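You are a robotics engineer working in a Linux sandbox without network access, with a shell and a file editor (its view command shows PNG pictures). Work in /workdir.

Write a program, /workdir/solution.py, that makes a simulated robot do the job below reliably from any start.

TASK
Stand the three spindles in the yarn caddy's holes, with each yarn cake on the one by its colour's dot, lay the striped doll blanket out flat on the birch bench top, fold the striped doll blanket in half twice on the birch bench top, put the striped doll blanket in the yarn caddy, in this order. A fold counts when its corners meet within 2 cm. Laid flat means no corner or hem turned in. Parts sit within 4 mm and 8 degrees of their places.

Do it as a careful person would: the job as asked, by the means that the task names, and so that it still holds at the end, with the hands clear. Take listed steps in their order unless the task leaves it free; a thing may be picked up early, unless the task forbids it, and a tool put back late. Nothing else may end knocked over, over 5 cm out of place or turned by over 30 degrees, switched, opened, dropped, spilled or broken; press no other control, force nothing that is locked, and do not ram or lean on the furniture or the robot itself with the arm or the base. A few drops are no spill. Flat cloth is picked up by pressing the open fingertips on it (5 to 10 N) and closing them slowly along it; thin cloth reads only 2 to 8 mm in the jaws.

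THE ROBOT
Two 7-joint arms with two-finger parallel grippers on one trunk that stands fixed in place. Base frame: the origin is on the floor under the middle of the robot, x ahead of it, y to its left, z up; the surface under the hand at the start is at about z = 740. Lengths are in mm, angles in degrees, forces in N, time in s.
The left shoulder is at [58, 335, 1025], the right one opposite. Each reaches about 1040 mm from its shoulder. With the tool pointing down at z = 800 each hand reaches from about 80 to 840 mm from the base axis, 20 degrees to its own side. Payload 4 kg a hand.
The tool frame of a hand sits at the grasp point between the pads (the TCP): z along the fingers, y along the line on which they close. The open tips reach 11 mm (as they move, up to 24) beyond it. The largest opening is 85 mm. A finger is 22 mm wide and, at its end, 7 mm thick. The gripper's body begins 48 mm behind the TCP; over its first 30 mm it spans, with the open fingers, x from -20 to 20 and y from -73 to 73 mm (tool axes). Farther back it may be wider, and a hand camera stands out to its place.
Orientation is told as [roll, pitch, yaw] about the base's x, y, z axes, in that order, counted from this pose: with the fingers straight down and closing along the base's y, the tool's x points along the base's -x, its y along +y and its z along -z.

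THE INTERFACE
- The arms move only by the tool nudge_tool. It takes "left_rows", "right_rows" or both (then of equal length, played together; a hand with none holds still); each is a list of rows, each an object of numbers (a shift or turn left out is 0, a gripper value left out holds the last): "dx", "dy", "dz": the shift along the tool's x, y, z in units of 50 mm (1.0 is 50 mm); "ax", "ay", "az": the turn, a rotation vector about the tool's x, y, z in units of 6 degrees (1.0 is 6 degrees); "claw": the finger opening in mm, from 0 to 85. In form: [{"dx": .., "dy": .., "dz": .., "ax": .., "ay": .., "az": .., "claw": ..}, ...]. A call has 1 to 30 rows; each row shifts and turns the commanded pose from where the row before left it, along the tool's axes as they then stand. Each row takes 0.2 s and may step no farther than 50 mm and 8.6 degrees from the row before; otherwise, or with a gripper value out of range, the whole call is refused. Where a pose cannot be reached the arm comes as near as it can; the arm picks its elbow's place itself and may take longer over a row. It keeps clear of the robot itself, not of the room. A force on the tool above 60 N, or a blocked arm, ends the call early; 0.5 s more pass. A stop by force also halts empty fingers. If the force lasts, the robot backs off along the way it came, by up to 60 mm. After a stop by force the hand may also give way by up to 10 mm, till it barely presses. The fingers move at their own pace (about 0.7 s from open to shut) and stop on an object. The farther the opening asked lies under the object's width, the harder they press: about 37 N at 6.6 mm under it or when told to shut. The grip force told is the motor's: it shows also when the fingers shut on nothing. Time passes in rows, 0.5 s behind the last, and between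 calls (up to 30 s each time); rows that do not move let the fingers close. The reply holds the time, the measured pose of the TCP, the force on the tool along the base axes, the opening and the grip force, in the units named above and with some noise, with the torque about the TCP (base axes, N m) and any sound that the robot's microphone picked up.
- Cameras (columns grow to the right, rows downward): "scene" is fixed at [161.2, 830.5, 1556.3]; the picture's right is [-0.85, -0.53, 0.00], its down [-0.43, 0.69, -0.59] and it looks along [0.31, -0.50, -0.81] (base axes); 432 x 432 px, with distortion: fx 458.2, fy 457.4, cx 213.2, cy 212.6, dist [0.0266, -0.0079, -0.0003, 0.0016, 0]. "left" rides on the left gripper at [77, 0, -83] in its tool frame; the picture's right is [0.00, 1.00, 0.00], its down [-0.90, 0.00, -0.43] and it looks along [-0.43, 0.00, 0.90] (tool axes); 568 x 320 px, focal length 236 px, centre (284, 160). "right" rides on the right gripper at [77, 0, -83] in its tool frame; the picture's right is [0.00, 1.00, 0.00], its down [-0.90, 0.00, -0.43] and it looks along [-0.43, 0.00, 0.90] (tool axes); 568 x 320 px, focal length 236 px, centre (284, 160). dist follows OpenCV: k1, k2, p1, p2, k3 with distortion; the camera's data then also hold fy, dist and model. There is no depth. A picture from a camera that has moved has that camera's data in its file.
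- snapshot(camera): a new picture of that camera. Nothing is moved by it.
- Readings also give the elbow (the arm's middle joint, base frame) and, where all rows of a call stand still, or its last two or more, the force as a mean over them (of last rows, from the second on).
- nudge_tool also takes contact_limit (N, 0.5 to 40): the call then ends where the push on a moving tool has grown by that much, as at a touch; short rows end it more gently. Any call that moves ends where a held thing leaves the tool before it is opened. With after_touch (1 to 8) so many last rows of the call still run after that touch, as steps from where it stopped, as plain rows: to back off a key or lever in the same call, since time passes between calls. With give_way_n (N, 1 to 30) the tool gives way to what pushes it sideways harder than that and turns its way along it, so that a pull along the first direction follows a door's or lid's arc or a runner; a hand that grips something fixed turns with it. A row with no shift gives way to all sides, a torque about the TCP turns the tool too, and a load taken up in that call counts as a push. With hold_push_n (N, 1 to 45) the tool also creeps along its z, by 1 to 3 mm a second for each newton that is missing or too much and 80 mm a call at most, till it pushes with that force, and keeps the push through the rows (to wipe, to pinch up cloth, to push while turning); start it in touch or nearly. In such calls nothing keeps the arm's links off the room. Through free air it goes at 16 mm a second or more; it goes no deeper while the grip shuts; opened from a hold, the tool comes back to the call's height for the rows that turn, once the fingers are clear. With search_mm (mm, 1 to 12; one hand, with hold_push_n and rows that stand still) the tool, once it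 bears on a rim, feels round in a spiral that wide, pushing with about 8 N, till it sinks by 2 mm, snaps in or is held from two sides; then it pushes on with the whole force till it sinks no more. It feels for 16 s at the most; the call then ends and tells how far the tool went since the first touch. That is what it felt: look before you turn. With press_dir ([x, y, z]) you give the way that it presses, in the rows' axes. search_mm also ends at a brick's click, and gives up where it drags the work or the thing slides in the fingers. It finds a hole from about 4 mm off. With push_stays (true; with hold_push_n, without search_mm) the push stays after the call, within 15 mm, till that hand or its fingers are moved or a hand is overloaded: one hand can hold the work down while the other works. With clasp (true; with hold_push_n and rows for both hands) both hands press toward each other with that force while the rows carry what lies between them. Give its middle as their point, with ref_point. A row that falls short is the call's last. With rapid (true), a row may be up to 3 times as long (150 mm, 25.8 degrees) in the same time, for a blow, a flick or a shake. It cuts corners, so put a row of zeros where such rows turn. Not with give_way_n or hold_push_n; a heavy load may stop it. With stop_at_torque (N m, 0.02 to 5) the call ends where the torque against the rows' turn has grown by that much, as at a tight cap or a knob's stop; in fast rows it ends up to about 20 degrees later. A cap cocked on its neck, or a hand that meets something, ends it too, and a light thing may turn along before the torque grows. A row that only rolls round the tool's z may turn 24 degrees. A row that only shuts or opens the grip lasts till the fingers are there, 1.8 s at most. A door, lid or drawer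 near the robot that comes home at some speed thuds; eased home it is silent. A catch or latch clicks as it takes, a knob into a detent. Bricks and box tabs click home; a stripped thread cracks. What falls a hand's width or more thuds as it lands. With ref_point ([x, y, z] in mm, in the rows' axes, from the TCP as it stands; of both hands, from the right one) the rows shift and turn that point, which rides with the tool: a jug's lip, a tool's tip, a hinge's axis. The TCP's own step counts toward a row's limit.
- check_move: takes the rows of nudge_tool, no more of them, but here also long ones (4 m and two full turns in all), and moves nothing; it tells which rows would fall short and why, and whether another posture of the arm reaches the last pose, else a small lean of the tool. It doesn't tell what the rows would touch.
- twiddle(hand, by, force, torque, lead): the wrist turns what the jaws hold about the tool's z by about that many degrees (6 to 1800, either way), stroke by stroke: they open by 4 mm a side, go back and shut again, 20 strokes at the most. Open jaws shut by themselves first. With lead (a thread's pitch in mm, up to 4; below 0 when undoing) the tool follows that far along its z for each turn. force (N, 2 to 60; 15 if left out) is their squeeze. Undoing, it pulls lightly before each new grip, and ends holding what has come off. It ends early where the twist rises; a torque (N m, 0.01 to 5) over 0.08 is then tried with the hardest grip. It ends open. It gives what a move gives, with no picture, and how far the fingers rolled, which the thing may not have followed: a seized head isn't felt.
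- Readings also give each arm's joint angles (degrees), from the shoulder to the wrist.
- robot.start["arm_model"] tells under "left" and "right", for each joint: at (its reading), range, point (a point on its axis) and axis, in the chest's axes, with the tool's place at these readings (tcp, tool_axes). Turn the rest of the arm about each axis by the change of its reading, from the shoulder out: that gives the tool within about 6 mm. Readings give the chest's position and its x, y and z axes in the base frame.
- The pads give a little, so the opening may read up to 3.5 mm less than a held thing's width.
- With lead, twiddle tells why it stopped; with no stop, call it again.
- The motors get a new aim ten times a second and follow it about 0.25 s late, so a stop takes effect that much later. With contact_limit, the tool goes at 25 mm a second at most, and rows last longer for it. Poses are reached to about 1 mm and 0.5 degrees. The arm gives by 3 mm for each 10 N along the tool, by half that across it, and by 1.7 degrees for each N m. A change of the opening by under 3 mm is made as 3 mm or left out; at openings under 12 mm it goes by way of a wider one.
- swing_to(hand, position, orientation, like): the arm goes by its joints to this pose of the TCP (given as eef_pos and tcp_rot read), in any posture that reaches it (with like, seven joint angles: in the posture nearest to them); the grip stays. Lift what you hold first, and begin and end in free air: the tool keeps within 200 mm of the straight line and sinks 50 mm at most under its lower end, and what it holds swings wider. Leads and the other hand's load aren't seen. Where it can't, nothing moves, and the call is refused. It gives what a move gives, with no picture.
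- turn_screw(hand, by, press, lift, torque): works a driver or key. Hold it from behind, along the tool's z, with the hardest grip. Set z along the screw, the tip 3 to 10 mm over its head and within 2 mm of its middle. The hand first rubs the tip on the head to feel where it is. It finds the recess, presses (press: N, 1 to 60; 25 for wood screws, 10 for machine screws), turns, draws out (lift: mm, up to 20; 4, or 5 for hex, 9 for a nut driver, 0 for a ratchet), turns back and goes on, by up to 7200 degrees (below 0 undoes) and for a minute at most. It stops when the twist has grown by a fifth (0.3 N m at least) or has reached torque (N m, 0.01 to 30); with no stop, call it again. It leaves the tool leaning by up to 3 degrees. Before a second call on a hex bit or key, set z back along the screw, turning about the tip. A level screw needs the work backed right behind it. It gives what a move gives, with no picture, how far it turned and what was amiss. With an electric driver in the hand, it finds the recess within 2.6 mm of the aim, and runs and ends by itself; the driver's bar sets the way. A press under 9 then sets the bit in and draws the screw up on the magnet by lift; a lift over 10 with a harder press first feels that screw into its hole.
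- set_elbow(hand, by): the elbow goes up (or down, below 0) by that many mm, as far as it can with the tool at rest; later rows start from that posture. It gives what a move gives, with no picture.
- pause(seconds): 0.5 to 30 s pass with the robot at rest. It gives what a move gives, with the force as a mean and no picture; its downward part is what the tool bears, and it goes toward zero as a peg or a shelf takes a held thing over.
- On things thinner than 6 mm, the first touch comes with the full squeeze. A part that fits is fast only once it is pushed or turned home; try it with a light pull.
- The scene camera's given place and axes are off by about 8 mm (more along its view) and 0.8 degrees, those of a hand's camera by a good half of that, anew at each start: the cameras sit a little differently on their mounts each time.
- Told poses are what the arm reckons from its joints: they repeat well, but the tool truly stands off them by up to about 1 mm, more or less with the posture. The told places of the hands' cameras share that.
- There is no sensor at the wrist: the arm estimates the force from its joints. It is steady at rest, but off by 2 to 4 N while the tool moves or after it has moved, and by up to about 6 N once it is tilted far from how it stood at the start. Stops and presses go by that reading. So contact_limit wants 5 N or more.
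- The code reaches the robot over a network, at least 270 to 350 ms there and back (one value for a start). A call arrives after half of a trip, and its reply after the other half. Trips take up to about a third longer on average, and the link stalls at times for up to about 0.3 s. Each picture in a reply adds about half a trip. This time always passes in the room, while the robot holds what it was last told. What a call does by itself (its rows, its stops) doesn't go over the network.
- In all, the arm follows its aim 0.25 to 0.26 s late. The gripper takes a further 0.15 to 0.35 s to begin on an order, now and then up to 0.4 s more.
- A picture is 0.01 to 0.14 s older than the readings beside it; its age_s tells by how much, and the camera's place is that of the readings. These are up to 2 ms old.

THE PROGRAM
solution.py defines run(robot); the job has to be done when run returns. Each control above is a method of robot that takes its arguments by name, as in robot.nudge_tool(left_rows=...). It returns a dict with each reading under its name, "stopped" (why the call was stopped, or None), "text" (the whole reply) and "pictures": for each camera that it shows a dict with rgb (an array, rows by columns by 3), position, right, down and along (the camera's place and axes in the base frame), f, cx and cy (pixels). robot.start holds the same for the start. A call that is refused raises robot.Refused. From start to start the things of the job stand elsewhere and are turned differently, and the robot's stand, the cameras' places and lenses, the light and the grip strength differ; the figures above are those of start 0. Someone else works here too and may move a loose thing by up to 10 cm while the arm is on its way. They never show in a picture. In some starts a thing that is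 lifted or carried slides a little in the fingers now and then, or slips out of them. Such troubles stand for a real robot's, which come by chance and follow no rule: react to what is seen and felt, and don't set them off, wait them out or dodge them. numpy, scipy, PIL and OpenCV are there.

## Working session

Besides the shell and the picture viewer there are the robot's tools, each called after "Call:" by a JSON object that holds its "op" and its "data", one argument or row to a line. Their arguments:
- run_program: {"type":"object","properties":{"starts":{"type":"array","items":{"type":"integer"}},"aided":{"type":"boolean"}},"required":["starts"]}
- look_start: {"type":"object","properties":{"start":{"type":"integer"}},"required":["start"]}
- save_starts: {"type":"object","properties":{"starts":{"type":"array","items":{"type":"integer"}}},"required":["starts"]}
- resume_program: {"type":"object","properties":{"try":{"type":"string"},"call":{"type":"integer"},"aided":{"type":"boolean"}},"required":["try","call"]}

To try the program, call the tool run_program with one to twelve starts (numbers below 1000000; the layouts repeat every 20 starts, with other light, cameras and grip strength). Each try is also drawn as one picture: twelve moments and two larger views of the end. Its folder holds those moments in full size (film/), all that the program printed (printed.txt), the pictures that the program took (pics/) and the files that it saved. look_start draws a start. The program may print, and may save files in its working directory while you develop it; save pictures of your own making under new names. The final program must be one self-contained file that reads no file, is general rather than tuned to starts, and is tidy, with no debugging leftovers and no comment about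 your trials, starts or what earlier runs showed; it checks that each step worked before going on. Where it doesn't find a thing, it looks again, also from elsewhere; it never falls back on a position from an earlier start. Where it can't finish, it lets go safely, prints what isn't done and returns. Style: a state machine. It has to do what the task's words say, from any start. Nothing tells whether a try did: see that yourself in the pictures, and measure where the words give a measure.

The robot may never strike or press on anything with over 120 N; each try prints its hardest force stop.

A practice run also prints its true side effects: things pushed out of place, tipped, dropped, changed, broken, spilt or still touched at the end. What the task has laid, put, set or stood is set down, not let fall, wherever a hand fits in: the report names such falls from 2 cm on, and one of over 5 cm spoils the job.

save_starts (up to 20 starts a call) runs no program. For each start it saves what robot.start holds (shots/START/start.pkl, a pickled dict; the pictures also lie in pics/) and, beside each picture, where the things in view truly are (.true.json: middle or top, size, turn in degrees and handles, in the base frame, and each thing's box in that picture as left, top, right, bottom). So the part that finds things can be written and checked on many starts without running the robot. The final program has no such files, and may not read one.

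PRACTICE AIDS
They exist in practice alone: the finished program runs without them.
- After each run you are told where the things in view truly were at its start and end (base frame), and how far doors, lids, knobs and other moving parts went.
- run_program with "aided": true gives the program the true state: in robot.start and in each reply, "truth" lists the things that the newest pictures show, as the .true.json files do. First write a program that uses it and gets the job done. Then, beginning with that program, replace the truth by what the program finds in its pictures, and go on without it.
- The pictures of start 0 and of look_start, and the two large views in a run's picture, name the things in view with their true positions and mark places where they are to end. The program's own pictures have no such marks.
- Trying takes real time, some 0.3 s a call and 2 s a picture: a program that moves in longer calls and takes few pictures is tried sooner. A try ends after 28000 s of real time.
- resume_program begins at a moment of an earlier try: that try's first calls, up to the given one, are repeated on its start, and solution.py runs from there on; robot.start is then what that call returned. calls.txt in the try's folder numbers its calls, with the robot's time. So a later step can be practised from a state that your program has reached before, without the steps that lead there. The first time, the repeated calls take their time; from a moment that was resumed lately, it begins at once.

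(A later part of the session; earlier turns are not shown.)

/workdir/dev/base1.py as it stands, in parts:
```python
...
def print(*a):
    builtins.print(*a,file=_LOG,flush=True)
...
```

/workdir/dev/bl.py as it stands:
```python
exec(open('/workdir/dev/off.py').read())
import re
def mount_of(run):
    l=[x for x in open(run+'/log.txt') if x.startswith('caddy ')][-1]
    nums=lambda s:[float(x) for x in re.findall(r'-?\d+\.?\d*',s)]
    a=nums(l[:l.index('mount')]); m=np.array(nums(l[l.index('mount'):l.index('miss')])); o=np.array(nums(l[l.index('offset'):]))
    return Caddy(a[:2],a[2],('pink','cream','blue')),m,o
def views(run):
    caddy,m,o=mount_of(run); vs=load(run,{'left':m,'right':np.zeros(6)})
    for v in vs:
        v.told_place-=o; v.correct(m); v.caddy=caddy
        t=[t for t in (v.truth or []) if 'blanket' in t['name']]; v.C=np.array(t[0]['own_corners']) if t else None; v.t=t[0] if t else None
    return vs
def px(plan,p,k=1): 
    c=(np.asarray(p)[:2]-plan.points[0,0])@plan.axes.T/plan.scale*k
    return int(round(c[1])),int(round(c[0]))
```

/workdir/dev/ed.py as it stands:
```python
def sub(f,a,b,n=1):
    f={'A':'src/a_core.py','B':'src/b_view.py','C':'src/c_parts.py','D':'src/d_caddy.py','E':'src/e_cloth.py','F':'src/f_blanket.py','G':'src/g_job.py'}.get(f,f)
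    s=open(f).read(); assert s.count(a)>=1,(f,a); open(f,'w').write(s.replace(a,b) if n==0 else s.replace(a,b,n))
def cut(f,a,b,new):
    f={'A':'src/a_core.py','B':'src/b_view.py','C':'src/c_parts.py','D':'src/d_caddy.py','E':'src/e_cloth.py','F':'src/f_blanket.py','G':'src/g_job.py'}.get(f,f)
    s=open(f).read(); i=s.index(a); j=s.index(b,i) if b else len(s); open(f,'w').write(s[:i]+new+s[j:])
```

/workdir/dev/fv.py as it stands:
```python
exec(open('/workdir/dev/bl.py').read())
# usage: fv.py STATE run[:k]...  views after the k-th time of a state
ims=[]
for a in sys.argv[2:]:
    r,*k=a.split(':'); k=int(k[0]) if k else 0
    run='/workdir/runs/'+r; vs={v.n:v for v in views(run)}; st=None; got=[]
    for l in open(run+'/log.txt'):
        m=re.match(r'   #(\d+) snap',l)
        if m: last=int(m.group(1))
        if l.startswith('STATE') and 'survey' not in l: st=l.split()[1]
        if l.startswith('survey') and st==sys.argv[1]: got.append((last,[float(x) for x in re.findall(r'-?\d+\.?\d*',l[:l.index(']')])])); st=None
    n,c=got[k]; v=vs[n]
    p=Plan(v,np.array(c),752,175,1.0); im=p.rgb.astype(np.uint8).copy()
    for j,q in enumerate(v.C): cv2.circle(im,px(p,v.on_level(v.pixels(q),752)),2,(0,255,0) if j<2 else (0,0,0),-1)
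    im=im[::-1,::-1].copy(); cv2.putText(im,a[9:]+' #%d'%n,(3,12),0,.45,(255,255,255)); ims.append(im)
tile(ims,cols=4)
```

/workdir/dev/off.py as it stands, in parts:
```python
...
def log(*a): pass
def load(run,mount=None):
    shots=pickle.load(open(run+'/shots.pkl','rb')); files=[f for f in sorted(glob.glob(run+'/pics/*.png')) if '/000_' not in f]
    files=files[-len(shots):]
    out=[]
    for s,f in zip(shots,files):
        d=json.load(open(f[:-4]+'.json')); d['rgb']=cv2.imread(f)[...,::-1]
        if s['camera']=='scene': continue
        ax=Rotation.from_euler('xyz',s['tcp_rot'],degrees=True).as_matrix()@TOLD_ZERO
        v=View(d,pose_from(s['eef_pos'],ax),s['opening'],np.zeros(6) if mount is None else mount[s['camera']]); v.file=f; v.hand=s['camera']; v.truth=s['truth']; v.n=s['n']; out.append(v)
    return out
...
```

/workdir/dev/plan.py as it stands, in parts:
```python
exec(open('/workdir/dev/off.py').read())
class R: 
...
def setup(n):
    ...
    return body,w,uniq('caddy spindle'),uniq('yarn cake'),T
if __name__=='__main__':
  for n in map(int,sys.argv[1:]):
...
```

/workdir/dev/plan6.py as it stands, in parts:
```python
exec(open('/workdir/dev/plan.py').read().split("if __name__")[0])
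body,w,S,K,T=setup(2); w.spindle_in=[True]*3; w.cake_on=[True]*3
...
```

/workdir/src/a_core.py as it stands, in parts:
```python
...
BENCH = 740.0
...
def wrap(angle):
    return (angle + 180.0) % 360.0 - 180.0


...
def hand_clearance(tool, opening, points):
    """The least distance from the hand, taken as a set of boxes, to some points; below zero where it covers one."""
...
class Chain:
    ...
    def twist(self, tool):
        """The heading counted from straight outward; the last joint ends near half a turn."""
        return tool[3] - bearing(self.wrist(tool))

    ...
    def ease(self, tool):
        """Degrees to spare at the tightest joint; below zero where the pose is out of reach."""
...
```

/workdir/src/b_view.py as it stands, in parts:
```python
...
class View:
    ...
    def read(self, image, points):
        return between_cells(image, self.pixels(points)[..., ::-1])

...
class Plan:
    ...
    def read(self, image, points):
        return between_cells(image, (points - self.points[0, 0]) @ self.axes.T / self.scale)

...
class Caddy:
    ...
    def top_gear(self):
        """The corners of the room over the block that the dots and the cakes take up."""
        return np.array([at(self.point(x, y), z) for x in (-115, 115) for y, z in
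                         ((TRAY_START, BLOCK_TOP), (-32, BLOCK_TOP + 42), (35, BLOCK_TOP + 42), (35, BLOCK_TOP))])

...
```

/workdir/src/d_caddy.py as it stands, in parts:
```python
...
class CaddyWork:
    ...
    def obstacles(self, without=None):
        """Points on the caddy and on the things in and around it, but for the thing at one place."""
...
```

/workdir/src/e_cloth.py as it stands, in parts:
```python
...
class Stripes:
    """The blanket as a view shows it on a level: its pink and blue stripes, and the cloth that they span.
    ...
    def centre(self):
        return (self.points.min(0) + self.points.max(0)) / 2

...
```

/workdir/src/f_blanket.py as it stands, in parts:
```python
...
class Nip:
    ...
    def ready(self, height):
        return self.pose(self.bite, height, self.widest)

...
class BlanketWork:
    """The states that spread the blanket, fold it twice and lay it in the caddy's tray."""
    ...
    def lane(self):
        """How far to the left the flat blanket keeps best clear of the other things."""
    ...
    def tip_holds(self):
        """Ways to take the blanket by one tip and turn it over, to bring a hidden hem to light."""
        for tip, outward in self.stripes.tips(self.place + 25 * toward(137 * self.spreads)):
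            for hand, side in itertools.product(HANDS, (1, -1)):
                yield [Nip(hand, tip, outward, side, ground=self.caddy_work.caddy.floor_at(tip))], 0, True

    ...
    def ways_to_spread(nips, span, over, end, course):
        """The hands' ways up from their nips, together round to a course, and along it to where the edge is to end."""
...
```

View /workdir/tmp/m.png

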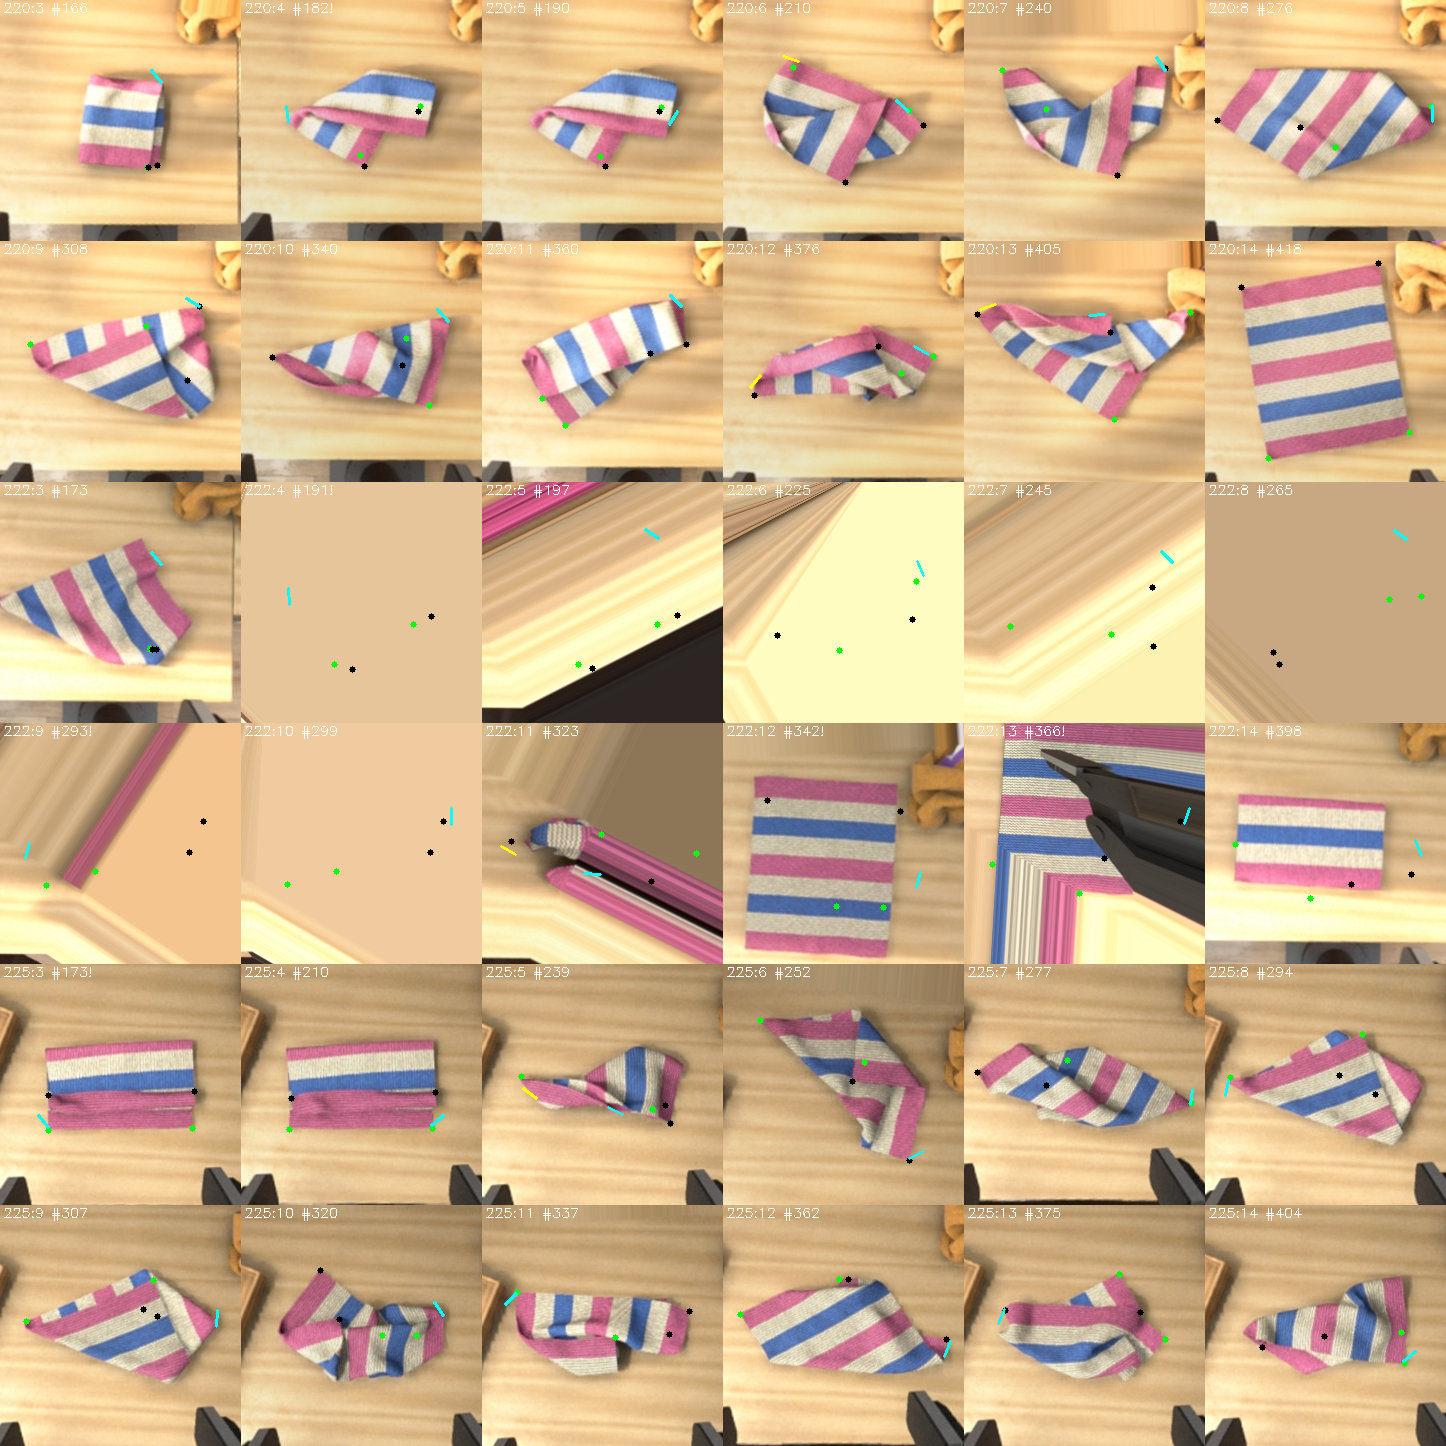

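```bash
cd /workdir; python3 - <<'E'
exec(open('dev/ed.py').read())
sub('dev/off.py',"files=[f for f in sorted(glob.glob(run+'/pics/*.png')) if '/000_' not in f]","files=[f for f in sorted(glob.glob(run+'/pics/*.png'),key=lambda f:int(f.split('/')[-1].split('_')[0])) if '/000_' not in f]")
E
cat > dev/rec.py <<'E'
exec(open('/workdir/dev/bl.py').read())
exec(open('/workdir/dev/plan.py').read().split("if __name__")[0].split('\n',1)[1])
def surveys(r):
    run='/workdir/runs/'+r; vs={v.n:v for v in views(run)}; out=[]
    for l in open(run+'/log.txt'):
        m=re.match(r'   #(\d+) snap',l)
        if m: last=int(m.group(1))
        if l.startswith('survey'): out.append((vs[last],np.array([float(x) for x in re.findall(r'-?\d+\.?\d*',l[:l.index(']')])])))
    return out
def work_for(v,c):
    body,w,S,K,T=setup(0); w.spindle_in=[True]*3; w.cake_on=[True]*3; w.caddy=v.caddy; body.chain['left'].wall=900
    b=BlanketWork(body,None,w); b.stripes=Stripes(v,c,BENCH+6,v.caddy.top_gear()); b.place=b.stripes.centre(); return b
E
cat > tmp/t.py <<'E'
exec(open('/workdir/dev/rec.py').read())
S=surveys('047_start228'); v,c=S[12]; b=work_for(v,c); lane=b.lane(); print(lane,c)
pts=b.caddy_work.obstacles()
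for nips,span,over in b.tip_holds():
    ways=b.ways_to_spread(nips,span,over,np.array([440,lane+160]),90); n=nips[0]; ch=b.body.chain[n.hand]
    if n.hand=='left': print(n.edge,round(n.heading),'room %.0f'%hand_clearance(n.ready(0),n.widest,pts),[(round(ch.ease(t)),round(wrap(ch.twist(t)))) for t in [n.ready(100),n.ready(0)]+ways[n.hand]])
E
python3 tmp/t.py
```

```text
110.0 [536.8 431.7]
[471.8 343.7] -44 room 12 [(39, -47), (25, -47), (40, -49), (40, -25), (40, -2), (40, 21), (34, 42), (-30, 47), (6, 47), (20, 44), (40, 40), (40, 32), (29, 21), (24, 13)]
[471.8 343.7] -224 room 12 [(39, 133), (25, 133), (40, 131), (20, 155), (0, 178), (16, -159), (34, -138), (-30, -133), (6, -133), (20, -136), (35, -140), (27, -148), (16, -159), (11, -167)]
[463.8 505.7] 234 room 13 [(26, -149), (26, -149), (28, -147), (40, -99), (40, -50), (40, -3), (34, 42), (-30, 47), (6, 47), (20, 44), (40, 40), (40, 32), (29, 21), (24, 13)]
[463.8 505.7] 54 room 13 [(40, 31), (28, 31), (40, 33), (40, 81), (40, 130), (0, 177), (34, -138), (-30, -133), (6, -133), (20, -136), (35, -140), (27, -148), (16, -159), (11, -167)]
[594.8 521.7] 137 room 12 [(40, 118), (40, 118), (40, 119), (40, 98), (40, 79), (40, 61), (34, 42), (-30, 47), (6, 47), (20, 44), (40, 40), (40, 32), (29, 21), (24, 13)]
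[594.8 521.7] -43 room 12 [(40, -62), (40, -62), (40, -61), (40, -82), (40, -101), (40, -119), (34, -138), (-30, -133), (6, -133), (20, -136), (35, -140), (27, -148), (16, -159), (11, -167)]
[605.8 357.7] 49 room 12 [(40, 45), (39, 45), (40, 44), (40, 42), (40, 42), (40, 43), (34, 42), (-30, 47), (6, 47), (20, 44), (40, 40), (40, 32), (29, 21), (24, 13)]
[605.8 357.7] -131 room 12 [(40, -135), (39, -135), (38, -136), (37, -138), (37, -138), (37, -137), (34, -138), (-30, -133), (6, -133), (20, -136), (35, -140), (27, -148), (16, -159), (11, -167)]
[536.8 369.7] 8 room 20 [(40, 1), (32, 1), (40, -1), (40, 10), (40, 21), (40, 32), (34, 42), (-30, 47), (6, 47), (20, 44), (40, 40), (40, 32), (29, 21), (24, 13)]
[536.8 369.7] -172 room 20 [(2, -179), (6, -179), (2, 179), (7, -170), (16, -159), (27, -148), (34, -138), (-30, -133), (6, -133), (20, -136), (35, -140), (27, -148), (16, -159), (11, -167)]
```

```bash
cd /workdir; cat dev/fs.py; for s in 220 221 223 224 226 227 231; do python3 dev/fs.py runs/047_start$s | tr -d ',' | cut -c1-330; done; grep -A12 'STATE fold_twice' runs/047_start227/log.txt | grep 'CLOTH\|pinch\|trail'; python3 dev/fv.py fold_once 047_start227 047_start220; cp tmp/m.png tmp/a.png;  python3 dev/fv.py fold_twice 047_start227 047_start220; python3 -c "
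from PIL import Image
a=Image.open('/workdir/tmp/a.png').crop((0,0,702,351));b=Image.open('/workdir/tmp/m.png').crop((0,0,702,351));W=Image.new('RGB',(1404,351));W.paste(a,(0,0));W.paste(b,(702,0));W.save('/workdir/tmp/m.png')"
```

```text
import sys,re,json,numpy as np
# fold statistics
for d in sys.argv[1:]:
    L=open(d+'/log.txt').read().split('\n'); st=None
    for l in L:
        if l.startswith('STATE fold'): st=l.split()[1]
        if l.startswith('SETBACK') and st: print(d[5:],st,l[:90]); st=None
        if st and l.startswith('CLOTH') and '[[' in l:
            C=np.array(json.loads(l[l.index('[['):l.index(']]')+2]),float)
            if st=='fold_once':
                o=np.argsort(C[:,1]); s=''
                for pair in (o[:2],o[2:]):
                    a,b=C[pair][np.argsort(C[pair,2])]; s+=' '+str((b-a).astype(int).tolist())
                print(d[5:],'f1',s,end=' ')
            else:
                C=C[np.argsort(C[:,2])]; print('| f2',(C[1:]-C[0]).astype(int).tolist(),l.split()[-1],end='')
            st=None
    print()
047_start220 f1  [0 -1 11] [-1 -4 7] | f2 [[3 -20 4] [-1 -1 6] [-1 -1 15]] 22.3/20.2047_start220 f1  [2 -7 9] [-5 -8 9] | f2 [[1 -8 5] [4 -7 10] [3 6 15]] 17.3/14.1
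047_start221 f1  [3 2 12] [-2 -2 10] | f2 [[2 1 5] [3 -15 7] [2 -1 15]] 16.8/16.0
047_start223 f1  [-1 -8 7] [-13 -10 5] | f2 [[-1 -7 6] [5 -19 7] [15 -10 16]] 24.1/19.6
047_start224 f1  [1 -2 11] [-7 -7 9] | f2 [[-1 -3 5] [3 -11 8] [6 -1 18]] 19.0/11.4
047_start226 f1  [2 -5 7] [-11 -8 10] | f2 [[1 -5 5] [1 -8 10] [9 4 16]] 18.8/14.4
047_start227 f1  [2 -5 10] [-5 -8 5] | f2 [[39 -3 10] [1 -6 10] [9 0 21]] 40.4/39.1
047_start231 f1  [1 -3 9] [-1 -6 11] | f2 [[0 -3 6] [5 -1 11] [2 13 16]] 20.7/16.1
   trail 1
   pinch 0 [('left', 8.5)]
```

View /workdir/tmp/m.png

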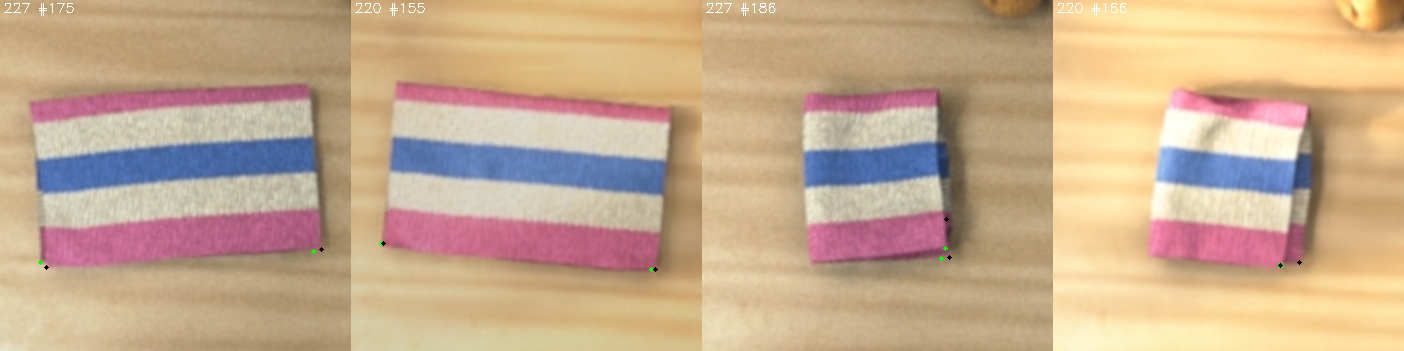

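```bash
cd /workdir; for d in $(grep -l VARIANT runs/0[3-4]*/log.txt); do echo $d $(grep -h 'VARIANT\|^STACK' $d | tr '\n' ' ' | cut -c1-260); done | tail -22; cat dev/two.py; cat dev/r7.py; for d in runs/046*; do python3 dev/fs.py $d | tr -d ',' | cut -c1-200 ; grep -h KIND $d/log.txt; done | paste - -
```

```text
runs/037_start110/log.txt VARIANT SECOND_NIP=0.5
runs/038_start110/log.txt VARIANT SECOND_NIP=0.5 STACK end [[-2, -7, 6], [-6, -8, 11], [-5, 5, 15]]
runs/039_start110/log.txt VARIANT SECOND_NIP=0.3 STACK end [[-2, -7, 5], [-6, -23, 9], [-5, -5, 17]]
runs/040_start110/log.txt VARIANT STEPS=False STACK end [[2, -43, 0], [-2, -6, 5], [-4, 11, 12]]
runs/041_start110/log.txt VARIANT STEPS=True STACK end [[-2, -6, 8], [28, 91, 27], [7, 60, 36]]
runs/042_start110/log.txt VARIANT LEANS=(0,15,35,45,45,40); LIFT=15; OPEN=50; AWAY=50
runs/043_start110/log.txt VARIANT LEANS=(0,15,35,45,25,0) STACK end [[37, 7, 10], [-1, -7, 11], [0, 13, 15]]
runs/044_start110/log.txt VARIANT LEANS=(0,8,16,18,12,0) STACK end [[-2, -6, 6], [-4, -2, 11], [-5, 12, 16]]
runs/045_start110/log.txt VARIANT WAY=((236,60),(200,105),(138,124),(78,106),(40,62),(32,26)) STACK end [[-1, -7, 10], [46, 87, 27], [-1, 30, 55]]
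exec(open('/workdir/dev/plan.py').read().split("if __name__")[0])
body,w,S,K,T=setup(0)
def spheres(ch,tool):
    q=ch.solve(tool)
    if q is None: return None
    _,_,p,_=ch.forward(q); A=axes_of(tool)
    out=[np.c_[np.linspace(p[1],p[3],9),np.full(9,55)],np.c_[np.linspace(p[3],p[5],8),np.full(8,50)]]
    own=np.array([(0,0,-260,46),(0,0,-210,46),(0,0,-160,46),(50,0,-142,36),(-8,0,-105,46),(72,0,-95,28),(0,0,-55,28),(0,0,0,20)],float)
    return np.vstack(out+[np.c_[tool[:3]+own[:,:3]@A.T,own[:,3]]])
def gap(L,R):
    a,b=spheres(body.chain['left'],L),spheres(body.chain['right'],R)
    if a is None or b is None: return -99
    return (np.linalg.norm(a[:,None,:3]-b[None,:,:3],axis=2)-a[:,None,3]-b[None,:,3]).min()
for near in ('right','left'):
  for tn,tf in ((0,0),(-6,0),(-6,-6),(-12,-6),(-12,0),(0,-12)):
    s=''
    for y,z in ((240,765),(240,815),(170,765),(170,815),(100,900),(-20,790),(-90,790),(-90,860)):
        N=pose([345,y,z],180,tn); F=pose([483,y,z],0,tf)
        L,R=(F,N) if near=='right' else (N,F)
        s+=' (g%3d e%3d %3d)'%(gap(L,R),body.chain['left'].ease(L),body.chain['right'].ease(R))
    print(near,'%3d %3d'%(tn,tf),s)
def run(robot):
    variant()
    body, eyes, cw, bw = resumed(robot, [565.4, 369.2], -132.0, [-0.3, 3.8, 6.9, 0.2, 0.2, 0.1], [0.6, 0.2, 0], FLAT, [437, 47])
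    state = bw.survey(); log(state)
    state()
    bw.survey(); stack('end')
046_start200 f1  [-1 0 10] [-1 -4 9] | f2 [[-2 0 5] [1 -7 9] [1 9 17]] 19.3/16.0	KIND 1 1 now
046_start201 f1  [-335 -12 2] [339 9 0] 046_start201 f1  [-337 -4 2] [-338 4 0] 	KIND 1.6 1 bite54
046_start202 f1  [0 -3 13] [0 -6 9] | f2 [[-2 -4 5] [1 -9 10] [-2 5 17]] 17.8/14.3	KIND 0 1 pivot
046_start203 f1  [3 -5 11] [-14 -7 9] | f2 [[1 -4 5] [2 -7 10] [11 0 16]] 19.4/11.4	KIND 1 1 bite54pivot
046_start204 f1  [337 11 0] [-338 -6 2] 046_start204 f1  [337 3 0] [338 3 0] 	KIND 1.6 1 now
046_start205 f1  [2 -7 8] [-10 -8 10] | f2 [[2 -8 4] [2 -13 9] [9 -2 16]] 18.5/13.2	KIND 0 1 bite54
046_start206 f1  [-1 4 9] [-2 -6 8] | f2 [[-2 5 5] [1 -6 7] [0 6 17]] 18.0/12.0	KIND 1 0.7 pivot
046_start207 f1  [337 3 0] [337 2 0] 046_start207 f1  [-333 22 1] [-335 30 0] 046_start207 f1  [-337 -2 3] [339 2 0] 	KIND 1.6 0.7 bite54pivot
046_start208 f1  [2 -4 8] [-2 -4 10] | f2 [[6 -25 3] [2 -4 5] [4 -9 15]] 25.9/25.7	KIND 0 0.7 now
046_start211 f1  [2 -7 11] [-14 -10 11] | f2 [[0 -7 5] [4 -10 9] [14 -2 16]] 21.4/14.9	KIND 1 0.7 bite54
046_start213 f1  [-337 6 5] [-340 6 0] 046_start213 f1  [-338 -1 5] [-337 3 1] 	KIND 1.6 0.7 pivot
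046_start217 f1  [-2 -11 9] [-13 -12 8] | f2 [[-3 -11 5] [3 -9 10] [11 -1 16]] 20.4/17.2	KIND 0 0.7 bite54pivot
```

```bash
cd /workdir; for d in runs/0[2-4]*; do grep -B3 '^STOWED' $d/log.txt 2>/dev/null | grep 'CLOTH\|shape 4' | head -2 | sed -e 's/CLOTH.*top/top/' -e 's/   shape 4//' | tr '\n' ' ' | sed "s|^top|${d:5} top|" | grep . ; done | sed 's/  */ /g' | cut -c1-190
```

```text
026_start100 top 784.0 spread 23.8/17.5 across [164.8 168.4 169.8] along [132.6 135.5 142.1] cut [9.6 4.9 2.2 6.2] filled 0.84 
026_start101 top 780.0 spread 19.2/18.9 across [161.9 165.1 167.3] along [137.2 133.7 141.1] cut [6.5 4.7 1.9 5.3] filled 0.71 
026_start102 top 792.0 spread 31.3/15.2 across [168.5 169.1 173.7] along [134. 137.8 142.2] cut [5.7 6.2 4.8 2. ] filled 0.79 
026_start103 top 787.0 spread 17.0/12.0 across [154.3 166.6 168.2] along [135.6 137.4 148.4] cut [3.1 6.8 1.6 3.6] filled 0.79 
026_start104 top 783.0 spread 17.6/16.6 across [163.4 168.9 170.6] along [135.9 136.2 141.7] cut [3.3 5.6 2.2 3.7] filled 0.80 
026_start105 top 783.0 spread 24.6/18.1 across [164.4 168.9 169.9] along [138.7 136.4 144.2] cut [4.6 8.2 2.4 5.5] filled 0.75 
026_start107 top 785.0 spread 26.2/26.1 across [167.7 160.3 169.4] along [136.1 130.9 140. ] cut [5.7 4.4 5.2 2. ] filled 0.75 
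026_start108 top 783.0 spread 23.4/19.4 across [162.8 167.5 168.5] along [130.5 135. 142.5] cut [6.1 5.4 2.2 4.9] filled 0.80 
047_start220 top 784.0 spread 19.2/16.6 across [156. 162.5 163.6] along [133.5 132.9 137.5] cut [5.6 4.2 2.6 7.3] filled 0.75 
047_start221 top 781.0 spread 19.1/19.0 across [165.5 168.8 170.1] along [139.1 135. 140.9] cut [4.7 4.2 2. 5.5] filled 0.80 
047_start223 top 786.0 spread 26.6/26.6 across [163.2 165.8 171.6] along [131.9 130.4 143.3] cut [6.3 7.9 1.2 4.2] filled 0.83 
047_start224 top 787.0 spread 18.9/16.1 across [161.3 168.3 169.6] along [128.8 137. 142.7] cut [8.8 8.2 3.4 5.4] filled 0.80 
047_start225 top 796.0 spread 44.1/19.0 across [165.9 164. 168.6] along [131. 134.4 137. ] cut [5.5 9.9 2.5 6.5] filled 0.75 
047_start226 top 781.0 spread 18.5/8.5 across [170.1 162.5 171.2] along [132.9 137. 142.1] cut [6.4 7.8 4.3 1.6] filled 0.79 
047_start227 top 784.0 spread 29.6/20.2 across [167.3 155. 169.2] along [133.5 131.1 142.6] cut [4.7 7.5 3.9 3.1] filled 0.80 
047_start228 top 783.0 spread 44.7/43.7 across [161.7 165.2 166.2] along [139. 132.7 140.9] cut [5.7 3.9 2. 5. ] filled 0.66 
047_start230 top 781.0 spread 23.2/16.0 across [166.8 163.4 168. ] along [132.8 126.9 135.9] cut [3.7 7.3 3.4 2.5] filled 0.77 
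047_start231 top 787.0 spread 24.8/19.0 across [152.6 165.3 167.9] along [132.9 134.9 143.5] cut [3.7 5.9 1.8 9.1] filled 0.82 
```

```bash
cd /workdir; cat dev/r4.py | tail -42; cat dev/r8.py; for d in $(grep -l 'VARIANT [dhs]' runs/0*/log.txt); do echo $d; grep -h 'VARIANT\|^REL\|^STACK' $d | cut -c1-150; done
```

```text
        except Setback as e:
            log('SETBACK', e); bw.let_go(); state = bw.survey
    if state != bw.stow: return
    C0 = corners('first'); order = np.argsort(C0[:, 2]); c = bw.corners
    for j in range(3):
        kind = ['hemmid', 'hem100', 'crease2', 'crease1', 'closed', 'midU', 'midN', 'crease2', 'hemmid', 'side120', 'crease1', 'midU'][k]
        C = corners('before')
        end = int(np.argmin(np.linalg.norm(c.mean(1) - C[:, :2].mean(0), axis=1)))
        side = int(np.argmin(np.linalg.norm(c[end] - C[:, :2].mean(0), axis=1)))
        k0 = c[end, side]; u = unit(c[end, 1 - side] - k0); n = unit(c[1 - end, side] - k0)
        U = norm(c[end, 1 - side] - k0); N = norm(c[1 - end, side] - k0)
        def rel(tag, C):
            R = np.c_[(C[order, :2] - k0) @ np.array([u, n]).T, C[order, 2] - 740]
            D = np.linalg.norm(R[:, None] - R[None], axis=2); D2 = np.linalg.norm(R[:, None, :2] - R[None, :, :2], axis=2)
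            log('REL', kind, tag, R.round().astype(int).tolist(), '%.1f/%.1f' % (D.max(), D2.max()))
        rel('before', C)
        try:
            if kind.startswith('mid'):
                m = c.mean((0, 1)); h = bearing(n if kind == 'midU' else u); W = 70 if k < 8 else 50
                P = lambda z, o: np.r_[pose(at(m, BENCH + z + tip_reach(o)), h), o if o > 8 else 0]
                body.travel('left', P(80, W)[:6], opening=W); body.go('left', P(30, W)); body.move({'left': [P(7, W)]}, pace=5, contact_limit=25)
                body.go('left', *[P(7, o) for o in range(W - 4, 5, -4)]); body.grip(0, 'left'); log('OPEN', body.opening('left'), body.told('left', 'finger_force'), body.told('left', 'force'))
                body.go('left', P(150, 5), pace=25); rel('carried', corners('carried')); PX.snapshot(camera='scene'); log('OPEN', body.opening('left'))
                body.move({'left': [P(10, 5)]}, pace=15)
                body.go('left', *[P(10, o) for o in range(20, W + 1, 5)], P(10, W), P(10, W), P(100, W))
            else:
                edge, out, length, bite = {'hemmid': (k0 + 68 * u, -n, 170, 46), 'hem100': (k0 + 100 * u, -n, 170, 46), 'crease2': (c[:, 1 - side].mean(0), u, 143, 46),
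                                           'crease1': (c[1 - end].mean(0), n, 170, 46), 'closed': (c[1 - end, 1 - side] - 3 * (u + n), u + n, 215, 50), 'side120': (k0 + 115 * n, -u, 143, 50)}[kind]
                nip = next(filter(bw.in_reach, [Nip('left', edge, out, sd, bite, PACKET_THICKNESS) for sd in ((1, -1) if abs(wrap(bearing(out) + 90)) < 100 else (-1, 1))]))
                bw.pinch([nip]); log('OPEN', body.opening('left'), body.told('left', 'finger_force'), body.told('left', 'force'))
                def held(*sz): return [nip.pose(s, z, 12) for s, z in sz]
                body.go('left', *held((bite + 5, 45), (bite + 40, 105), (length - 15, length + 10)), pace=25); rel('carried', corners('carried')); PX.snapshot(camera='scene')
                log('OPEN', body.opening('left'))
                body.go('left', *held((length - 15, length - bite + 20), (length - 45, length - bite - 5), (bite + 15, 45), (bite - 10, 6)), pace=25)
                body.grip(50, 'left'); bw.way_down = {}
                body.go('left', *held((bite - 30, 31), (bite - 30, 110)), pace=25)
        except Setback as e:
            log('SETBACK', e); bw.let_go()
        bw.stripes = bw.look(bw.place, 400); bw.stripes.rough = None; bw.stripes.corners(QUARTERED); rel('after', corners('after'))
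        c = bw.stripes.rough
        if c is None: break
        bw.place = c.mean((0, 1))
def run(robot):
    body, eyes, cw, bw = resumed(robot, [565.4, 369.2], -132.0, [-0.3, 3.8, 6.9, 0.2, 0.2, 0.1], [0.6, 0.2, 0], FLAT, [437, 47])
    for y, x, o, h, head in ((160, 385, 24, 7, 86), (-55, 372, 36, 7, 86), (160, 385, 36, 9, 86), (-55, 372, 24, 5, 86)):
        def P(z, o): return pose([x, y, BENCH + z + tip_reach(o)], head)
        body.travel('left', P(60, o), 880, opening=o)
        body.move({'left': [P(22, o)]}); body.move({'left': [P(h, o)]}, pace=4)
        body.move({'left': [np.r_[P(h, k), k if k > 8 else 0] for k in np.r_[np.arange(o - 4, 11, -4), 6]]}); body.grip(0, 'left')
        body.move({'left': [P(70, 0)]}, pace=20); eyes.look('left'); corners('lifted %s' % ((o, h),))
        body.move({'left': [P(12, 0)]}, pace=20); body.grip(50, 'left'); body.move({'left': [P(90, 0)]})
runs/023_start1/log.txt
VARIANT diag46
runs/023_start11/log.txt
VARIANT sidemid
VARIANT diag58
runs/023_start13/log.txt
VARIANT hemmid
VARIANT side40
runs/023_start17/log.txt
VARIANT hem35
```

```bash
cd /workdir; for d in $(grep -l '^REL' runs/0*/log.txt); do echo $d; grep -h '^REL' $d | grep -v 'carried\|pinched' | tr -d ',' | awk '{k=$2; t=$3; $1=$2=$3=""; if(t=="before") printf "\n  %s%s ->",k,$0; else printf "%s",$0}' | sed 's/  */ /g' | cut -c1-200; echo; done | grep -v '^$' | head -90
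```

```text
runs/024_start0/log.txt
 hemmid [[14 -1 3] [4 -2 7] [0 -2 12] [9 9 18]] 19.1/14.0 -> [[17 13 2] [5 4 3] [1 4 7] [13 8 17]] 19.4/18.7
 hemmid [[16 8 2] [4 -1 3] [0 -1 7] [11 4 17]] 19.3/18.6 -> [[7 29 2] [-2 9 3] [-5 9 8] [8 9 14]] 24.6/23.9
 hemmid [[11 22 2] [2 1 3] [-1 1 8] [12 2 14]] 24.8/24.1 -> [[16 36 2] [3 9 3] [-4 11 6] [8 13 13]] 31.4/31.1
runs/024_start12/log.txt
 midN [[10 -3 3] [-1 -4 9] [0 -5 14] [4 12 18]] 21.7/16.9 -> [[8 62 3] [-4 55 10] [2 41 3] [6 28 15]] 36.4/34.4
 midN [[2 36 3] [-9 28 10] [-2 15 3] [4 1 15]] 36.4/34.4 -> [[7 38 3] [-5 33 9] [-3 10 3] [9 -2 16]] 42.4/40.4
 midN [[8 37 3] [-4 32 9] [-3 9 3] [8 -4 16]] 42.2/40.1 -> [[12 29 3] [4 14 8] [-5 11 3] [6 -2 15]] 33.1/30.8
runs/024_start14/log.txt
 crease2 [[7 -1 3] [-1 -2 8] [-2 0 14] [10 6 20]] 18.5/13.6 -> [[52 31 2] [-3 22 3] [-2 9 3] [11 7 15]] 59.1/59.1
 crease2 [[53 29 2] [-2 17 3] [-1 4 3] [12 3 15]] 59.6/59.6 -> [[55 15 2] [-5 18 5] [0 7 6] [13 2 22]] 60.1/60.0
 crease2 [[56 13 2] [-4 15 5] [1 5 6] [15 0 22]] 60.2/60.1 -> [[47 15 2] [-10 19 17] [-2 7 19] [15 3 29]] 59.1/57.2
runs/024_start15/log.txt
 hemmid [[18 1 3] [13 2 7] [-2 -1 8] [10 6 18]] 20.7/20.1 -> [[16 8 3] [12 6 7] [-1 -4 3] [12 -2 14]] 21.5/21.5
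 hemmid [[17 13 3] [13 11 7] [0 0 3] [13 3 14]] 21.2/21.2 -> [[21 -1 3] [10 13 6] [-5 4 4] [10 2 14]] 26.5/26.5
 hemmid [[24 -2 3] [12 11 6] [-3 2 4] [12 0 14]] 26.5/26.5 -> [[22 4 3] [12 15 6] [-2 4 3] [13 1 12]] 24.1/24.1
runs/024_start16/log.txt
 side120 [[12 0 3] [4 -1 8] [0 0 13] [11 2 18]] 15.6/12.0 -> [[32 57 2] [5 3 3] [7 0 7] [22 4 18]] 63.0/62.8
 side120 [[33 55 2] [2 2 3] [4 -1 7] [19 2 18]] 63.1/62.9 -> [[21 59 3] [-10 8 3] [-5 5 8] [15 5 19]] 60.6/60.4
 side120 [[25 55 3] [-3 2 3] [2 -1 8] [22 0 19]] 60.4/60.2 -> [[37 73 3] [-11 7 3] [-6 3 7] [16 3 16]] 82.1/82.0
runs/024_start18/log.txt
 crease1 [[7 2 3] [-3 -2 8] [-3 -1 13] [7 16 19]] 23.0/20.2 -> [[14 14 3] [-1 12 7] [-3 12 12] [12 24 19]] 21.4/19.2
 crease1 [[13 2 3] [-1 -1 7] [-3 -1 12] [11 12 19]] 21.3/19.0 -> [[17 4 3] [-1 6 6] [-4 9 10] [11 21 18]] 23.5/21.7
 crease1 [[17 -2 3] [-1 0 6] [-4 3 10] [11 15 18]] 23.3/21.5 -> [[40 17 3] [5 9 5] [2 6 9] [18 19 20]] 40.0/39.6
runs/024_start19/log.txt
 midU [[13 2 3] [3 -2 7] [0 -2 12] [9 12 20]] 20.2/16.9 -> [[59 5 8] [55 3 3] [-3 1 3] [6 13 12]] 62.3/62.1
 midU [[59 -2 8] [55 -2 3] [-3 -2 3] [6 10 12]] 62.2/62.0 -> [[57 4 10] [56 1 3] [-16 -5 3] [-7 7 12]] 73.7/73.4
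 midU [[69 5 10] [68 2 3] [-4 -1 3] [5 11 12]] 73.8/73.5 -> [[66 6 9] [66 5 3] [17 2 3] [2 14 20]] 67.6/65.4
runs/024_start2/log.txt
 hem100 [[17 1 3] [7 4 7] [0 -1 11] [7 12 19]] 21.2/17.1 -> [[17 8 3] [8 15 7] [-2 6 9] [10 9 18]] 20.0/19.0
 hem100 [[18 4 3] [8 10 7] [-1 0 9] [11 5 18]] 20.0/19.1 -> [[36 10 6] [28 8 3] [15 -4 7] [20 -2 27]] 28.7/24.6
 hem100 [[22 14 6] [15 11 3] [3 0 7] [7 2 27]] 28.4/24.1 -> [[59 27 2] [41 19 3] [36 2 3] [22 4 4]] 42.7/42.6
runs/024_start4/log.txt
 crease2 [[13 3 3] [5 4 7] [2 0 12] [11 13 20]] 19.7/15.5 -> [[65 42 2] [10 -6 3] [11 3 8] [25 6 22]] 73.3/73.3
 crease2 [[60 46 2] [1 1 3] [3 10 8] [17 12 22]] 74.1/74.1 -> [[56 61 2] [16 -9 3] [7 12 7] [25 12 23]] 80.2/80.2
 crease2 [[54 64 2] [10 -2 3] [3 19 7] [20 17 23]] 79.6/79.6 -> [[58 60 2] [12 -7 3] [5 19 11] [29 16 25]] 81.0/81.0
runs/024_start6/log.txt
 crease1 [[16 5 3] [10 1 7] [-2 3 10] [12 4 21]] 19.5/18.1 -> [[21 23 3] [12 23 7] [1 11 6] [23 7 16]] 24.4/22.7
 crease1 [[18 18 3] [9 18 7] [-2 7 6] [20 2 16]] 24.4/22.7 -> [[24 44 3] [19 21 3] [4 24 4] [27 7 5]] 37.4/37.4
 crease1 [[18 40 3] [12 17 3] [-3 21 4] [19 2 5]] 37.5/37.4 -> [[20 41 3] [14 19 3] [-1 15 4] [22 2 8]] 38.9/38.5
runs/024_start7/log.txt
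 closed [[12 1 3] [4 0 8] [-2 -2 13] [8 12 19]] 20.0/16.4 -> [[23 31 3] [5 32 7] [3 17 3] [17 24 19]] 23.9/23.9
 closed [[19 15 3] [1 16 7] [0 1 3] [13 9 19]] 23.9/23.9 -> [[8 20 3] [-3 13 9] [-1 18 15] [15 14 34]] 32.3/18.0
 closed [[10 6 3] [-1 0 9] [1 5 15] [17 0 34]] 32.3/18.0 -> [[10 6 3] [-1 0 9] [1 5 15] [17 0 34]] 32.3/18.0
runs/025_start1/log.txt
 base [[6 -2 3] [1 -2 8] [-2 2 12] [9 5 20]] 18.7/11.3 -> [[13 10 3] [15 -2 7] [13 -2 14] [20 4 45]] 43.0/12.0 [[8 11 3] [3 0 3] [0 -1 8] [13 0 20]] 20.6/14.4
 base [[8 10 3] [3 -1 3] [0 -1 8] [13 0 20]] 20.6/14.4 -> [[11 9 3] [14 -2 3] [18 -4 11] [19 7 52]] 50.1/14.2 [[2 16 3] [-3 2 3] [-4 1 9] [9 1 17]] 21.2/16.0
runs/025_start10/log.txt
 lean35 [[6 0 3] [-1 0 8] [-2 1 13] [12 3 20]] 18.0/13.4 -> [[25 -4 3] [17 -4 5] [11 -4 11] [17 6 45]] 43.8/14.0 [[12 0 3] [1 0 6] [-2 -2 10] [12 0 18]] 16.5/14.4
 lean35 [[12 1 3] [1 1 6] [-2 -1 10] [12 1 18]] 16.4/14.4 -> [[15 -4 3] [15 -7 7] [11 -6 12] [26 -3 28]] 27.3/15.3 [[9 -1 2] [4 -5 7] [-1 -4 11] [15 -7 17]] 17.2/16.1
runs/025_start11/log.txt
 base [[2 10 3] [-4 1 8] [0 1 13] [9 12 19]] 20.6/17.4 -> [[31 30 2] [6 1 3] [13 0 7] [18 7 39]] 45.7/38.3 [[28 32 3] [-5 6 3] [0 3 6] [13 3 16]] 41.6/41.6
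 base [[27 33 3] [-5 7 3] [0 3 6] [13 4 16]] 41.4/41.4 -> [[26 52 2] [7 0 3] [16 -3 5] [21 5 43]] 62.1/55.6 [[26 59 2] [-2 8 4] [2 2 8] [15 1 12]] 61.7/61.4
runs/025_start13/log.txt
 reverse [[9 -1 3] [1 -2 8] [0 -2 14] [12 7 19]] 17.7/14.6 -> [[21 14 3] [18 5 8] [14 6 17] [23 15 43]] 40.1/12.9 [[17 11 3] [5 1 3] [3 1 8] [17 2 16]] 17.7/16.8
 reverse [[14 9 3] [2 0 3] [0 0 8] [14 0 16]] 17.7/16.9 -> [[16 13 3] [16 2 5] [12 2 18] [17 15 40]] 37.4/13.2 [[18 16 3] [3 0 3] [2 -2 8] [15 1 13]] 24.3/23.8
runs/025_start14/log.txt
 high [[6 0 3] [-2 -2 8] [-1 0 14] [11 6 20]] 19.1/14.8 -> [[19 -2 16] [12 -7 19] [12 -3 26] [21 12 59]] 45.3/21.1 [[5 -4 10] [-2 -8 17] [-1 -7 22] [13 -7 29]] 20.8/15.0
 high [[6 4 10] [-1 1 17] [0 2 22] [14 2 29]] 20.8/15.0 -> [[24 -8 22] [12 -9 25] [13 -5 32] [22 10 61]] 43.0/21.8 [[6 -4 3] [-2 -6 7] [0 -6 13] [14 -7 20]] 20.7/16.1
runs/025_start17/log.txt
 inward [[12 -3 3] [0 -4 8] [0 2 13] [7 7 18]] 18.4/13.0 -> [[24 8 3] [18 1 5] [17 8 15] [17 27 50]] 51.9/26.0 [[9 14 3] [-3 8 6] [-2 9 11] [8 11 18]] 16.4/13.1
 inward [[11 4 3] [0 -3 6] [0 -2 11] [10 1 18]] 16.4/13.1 -> [[20 8 3] [19 0 4] [16 5 16] [17 17 48]] 47.2/17.0 [[5 22 2] [-5 13 6] [-4 15 11] [7 15 17]] 16.6/13.7
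runs/025_start18/log.txt
 bite38 [[5 0 3] [-1 -2 8] [-2 2 13] [8 7 19]] 17.7/12.9 -> [[13 -2 3] [11 -5 7] [10 -3 20] [16 8 42]] 40.4/14.0 [[3 15 3] [-3 11 7] [-3 11 12] [8 11 22]] 20.0/11.0
 bite38 [[5 5 3] [-1 1 7] [-1 1 12] [10 2 22]] 20.0/11.0 -> [[22 -2 3] [14 -8 6] [13 -5 20] [21 4 48]] 45.4/13.2 [[9 7 3] [-1 1 6] [-1 1 11] [12 1 17]] 17.1/13.0
runs/025_start19/log.txt
 lean35 [[8 -2 3] [2 -3 8] [0 -2 13] [12 4 21]] 19.4/13.5 -> [[18 8 3] [15 -3 9] [10 -1 16] [17 9 46]] 43.0/12.3 [[15 5 3] [6 -6 3] [4 -6 7] [15 -3 21]] 20.4/15.7
 lean35 [[13 11 3] [3 0 3] [1 0 7] [12 3 21]] 20.4/15.8 -> [[14 4 3] [16 -5 3] [11 -8 17] [14 2 43]] 40.6/13.4 [[10 11 2] [2 -1 3] [2 -4 7] [14 -3 15]] 19.0/16.7
runs/025_start3/log.txt
 reverse [[7 -3 3] [1 -3 8] [-1 1 13] [11 6 19]] 19.1/13.7 -> [[18 16 3] [16 6 12] [11 11 24] [18 25 49]] 46.9/19.3 [[14 14 3] [4 2 3] [2 4 8] [15 4 17]] 17.9/15.2
 reverse [[12 10 3] [2 -2 3] [0 0 8] [13 0 17]] 17.9/15.2 -> [[12 18 3] [15 6 3] [10 11 16] [18 16 36]] 34.4/12.1 [[15 21 3] [1 4 3] [-1 2 7] [17 1 12]] 25.4/25.1
runs/025_start5/log.txt
 high [[6 -2 3] [-1 -1 8] [-1 2 13] [11 7 19]] 19.1/14.6 -> [[17 8 8] [14 -1 27] [10 2 34] [21 13 59]] 51.4/15.8 [[1 7 3] [-2 -3 6] [-2 -3 12] [11 -3 17]] 19.8/14.0
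 high [[1 12 3] [-2 1 6] [-2 1 12] [11 3 17]] 19.7/13.9 -> [[8 9 14] [13 -3 27] [9 -1 33] [18 6 51]] 38.5/13.4 [[-1 13 3] [-4 -4 3] [-3 -4 9] [11 -4 14]] 24.2/21.6
runs/025_start8/log.txt
 inward [[9 1 3] [5 3 8] [0 1 13] [13 9 20]] 18.9/15.2 -> [[23 15 8] [17 16 14] [11 13 18] [22 35 58]] 54.2/25.2 [[9 14 3] [4 16 7] [-2 10 7] [11 10 19]] 17.7/13.1
 inward [[13 7 3] [8 8 7] [2 2 7] [15 2 19]] 17.8/13.1 -> [[25 15 16] [19 13 22] [19 7 25] [21 17 37]] 21.6/10.5 [[14 18 7] [7 16 13] [3 8 12] [15 9 23]] 18.3/14.7
runs/025_start9/log.txt
 bite38 [[7 0 3] [2 2 8] [0 0 13] [12 8 20]] 19.3/13.9 -> [[45 -5 23] [18 -1 12] [14 -6 33] [20 3 36]] 32.6/31.0 [[35 -21 16] [16 -11 3] [11 -18 3] [16 -13 17]] 27.4/24.1
 bite38 [[26 -2 16] [8 10 3] [2 3 3] [7 8 17]] 27.4/24.1 -> [[29 -6 15] [3 6 4] [-3 -2 21] [5 5 29]] 33.5/32.9 [[27 -7 15] [4 8 3] [-1 0 3] [4 6 17]] 31.7/29.3
runs/046_start200/log.txt
 now [[6 0 3] [6 -2 8] [-1 1 12] [15 0 20]] 19/16 -> [[12 2 3] [5 -6 5] [-2 -2 7] [13 -7 21]] 22/16
 now [[13 9 3] [6 1 5] [-1 5 7] [15 0 21]] 22/16 -> [[9 9 3] [5 -3 4] [-2 -2 9] [14 -8 14]] 20/18
runs/046_start202/log.txt
 pivot [[9 0 3] [4 -2 8] [0 1 13] [13 -2 20]] 18/14 -> [[3 21 3] [3 8 6] [-5 11 10] [9 5 16]] 21/17
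 pivot [[7 15 3] [7 2 6] [-1 4 10] [13 -1 16]] 21/17 -> [[20 38 3] [10 16 3] [4 20 5] [12 16 11]] 25/25
runs/046_start203/log.txt
 bite54pivot [[5 -2 3] [1 -1 8] [-2 0 13] [6 9 19]] 19/11 -> [[6 10 3] [1 7 8] [-4 7 13] [4 12 18]] 15/10
 bite54pivot [[8 0 3] [3 -3 8] [-2 -3 13] [6 2 18]] 15/10 -> [[4 1 3] [-1 -16 4] [1 -19 7] [12 -17 13]] 23/21
runs/046_start205/log.txt
```

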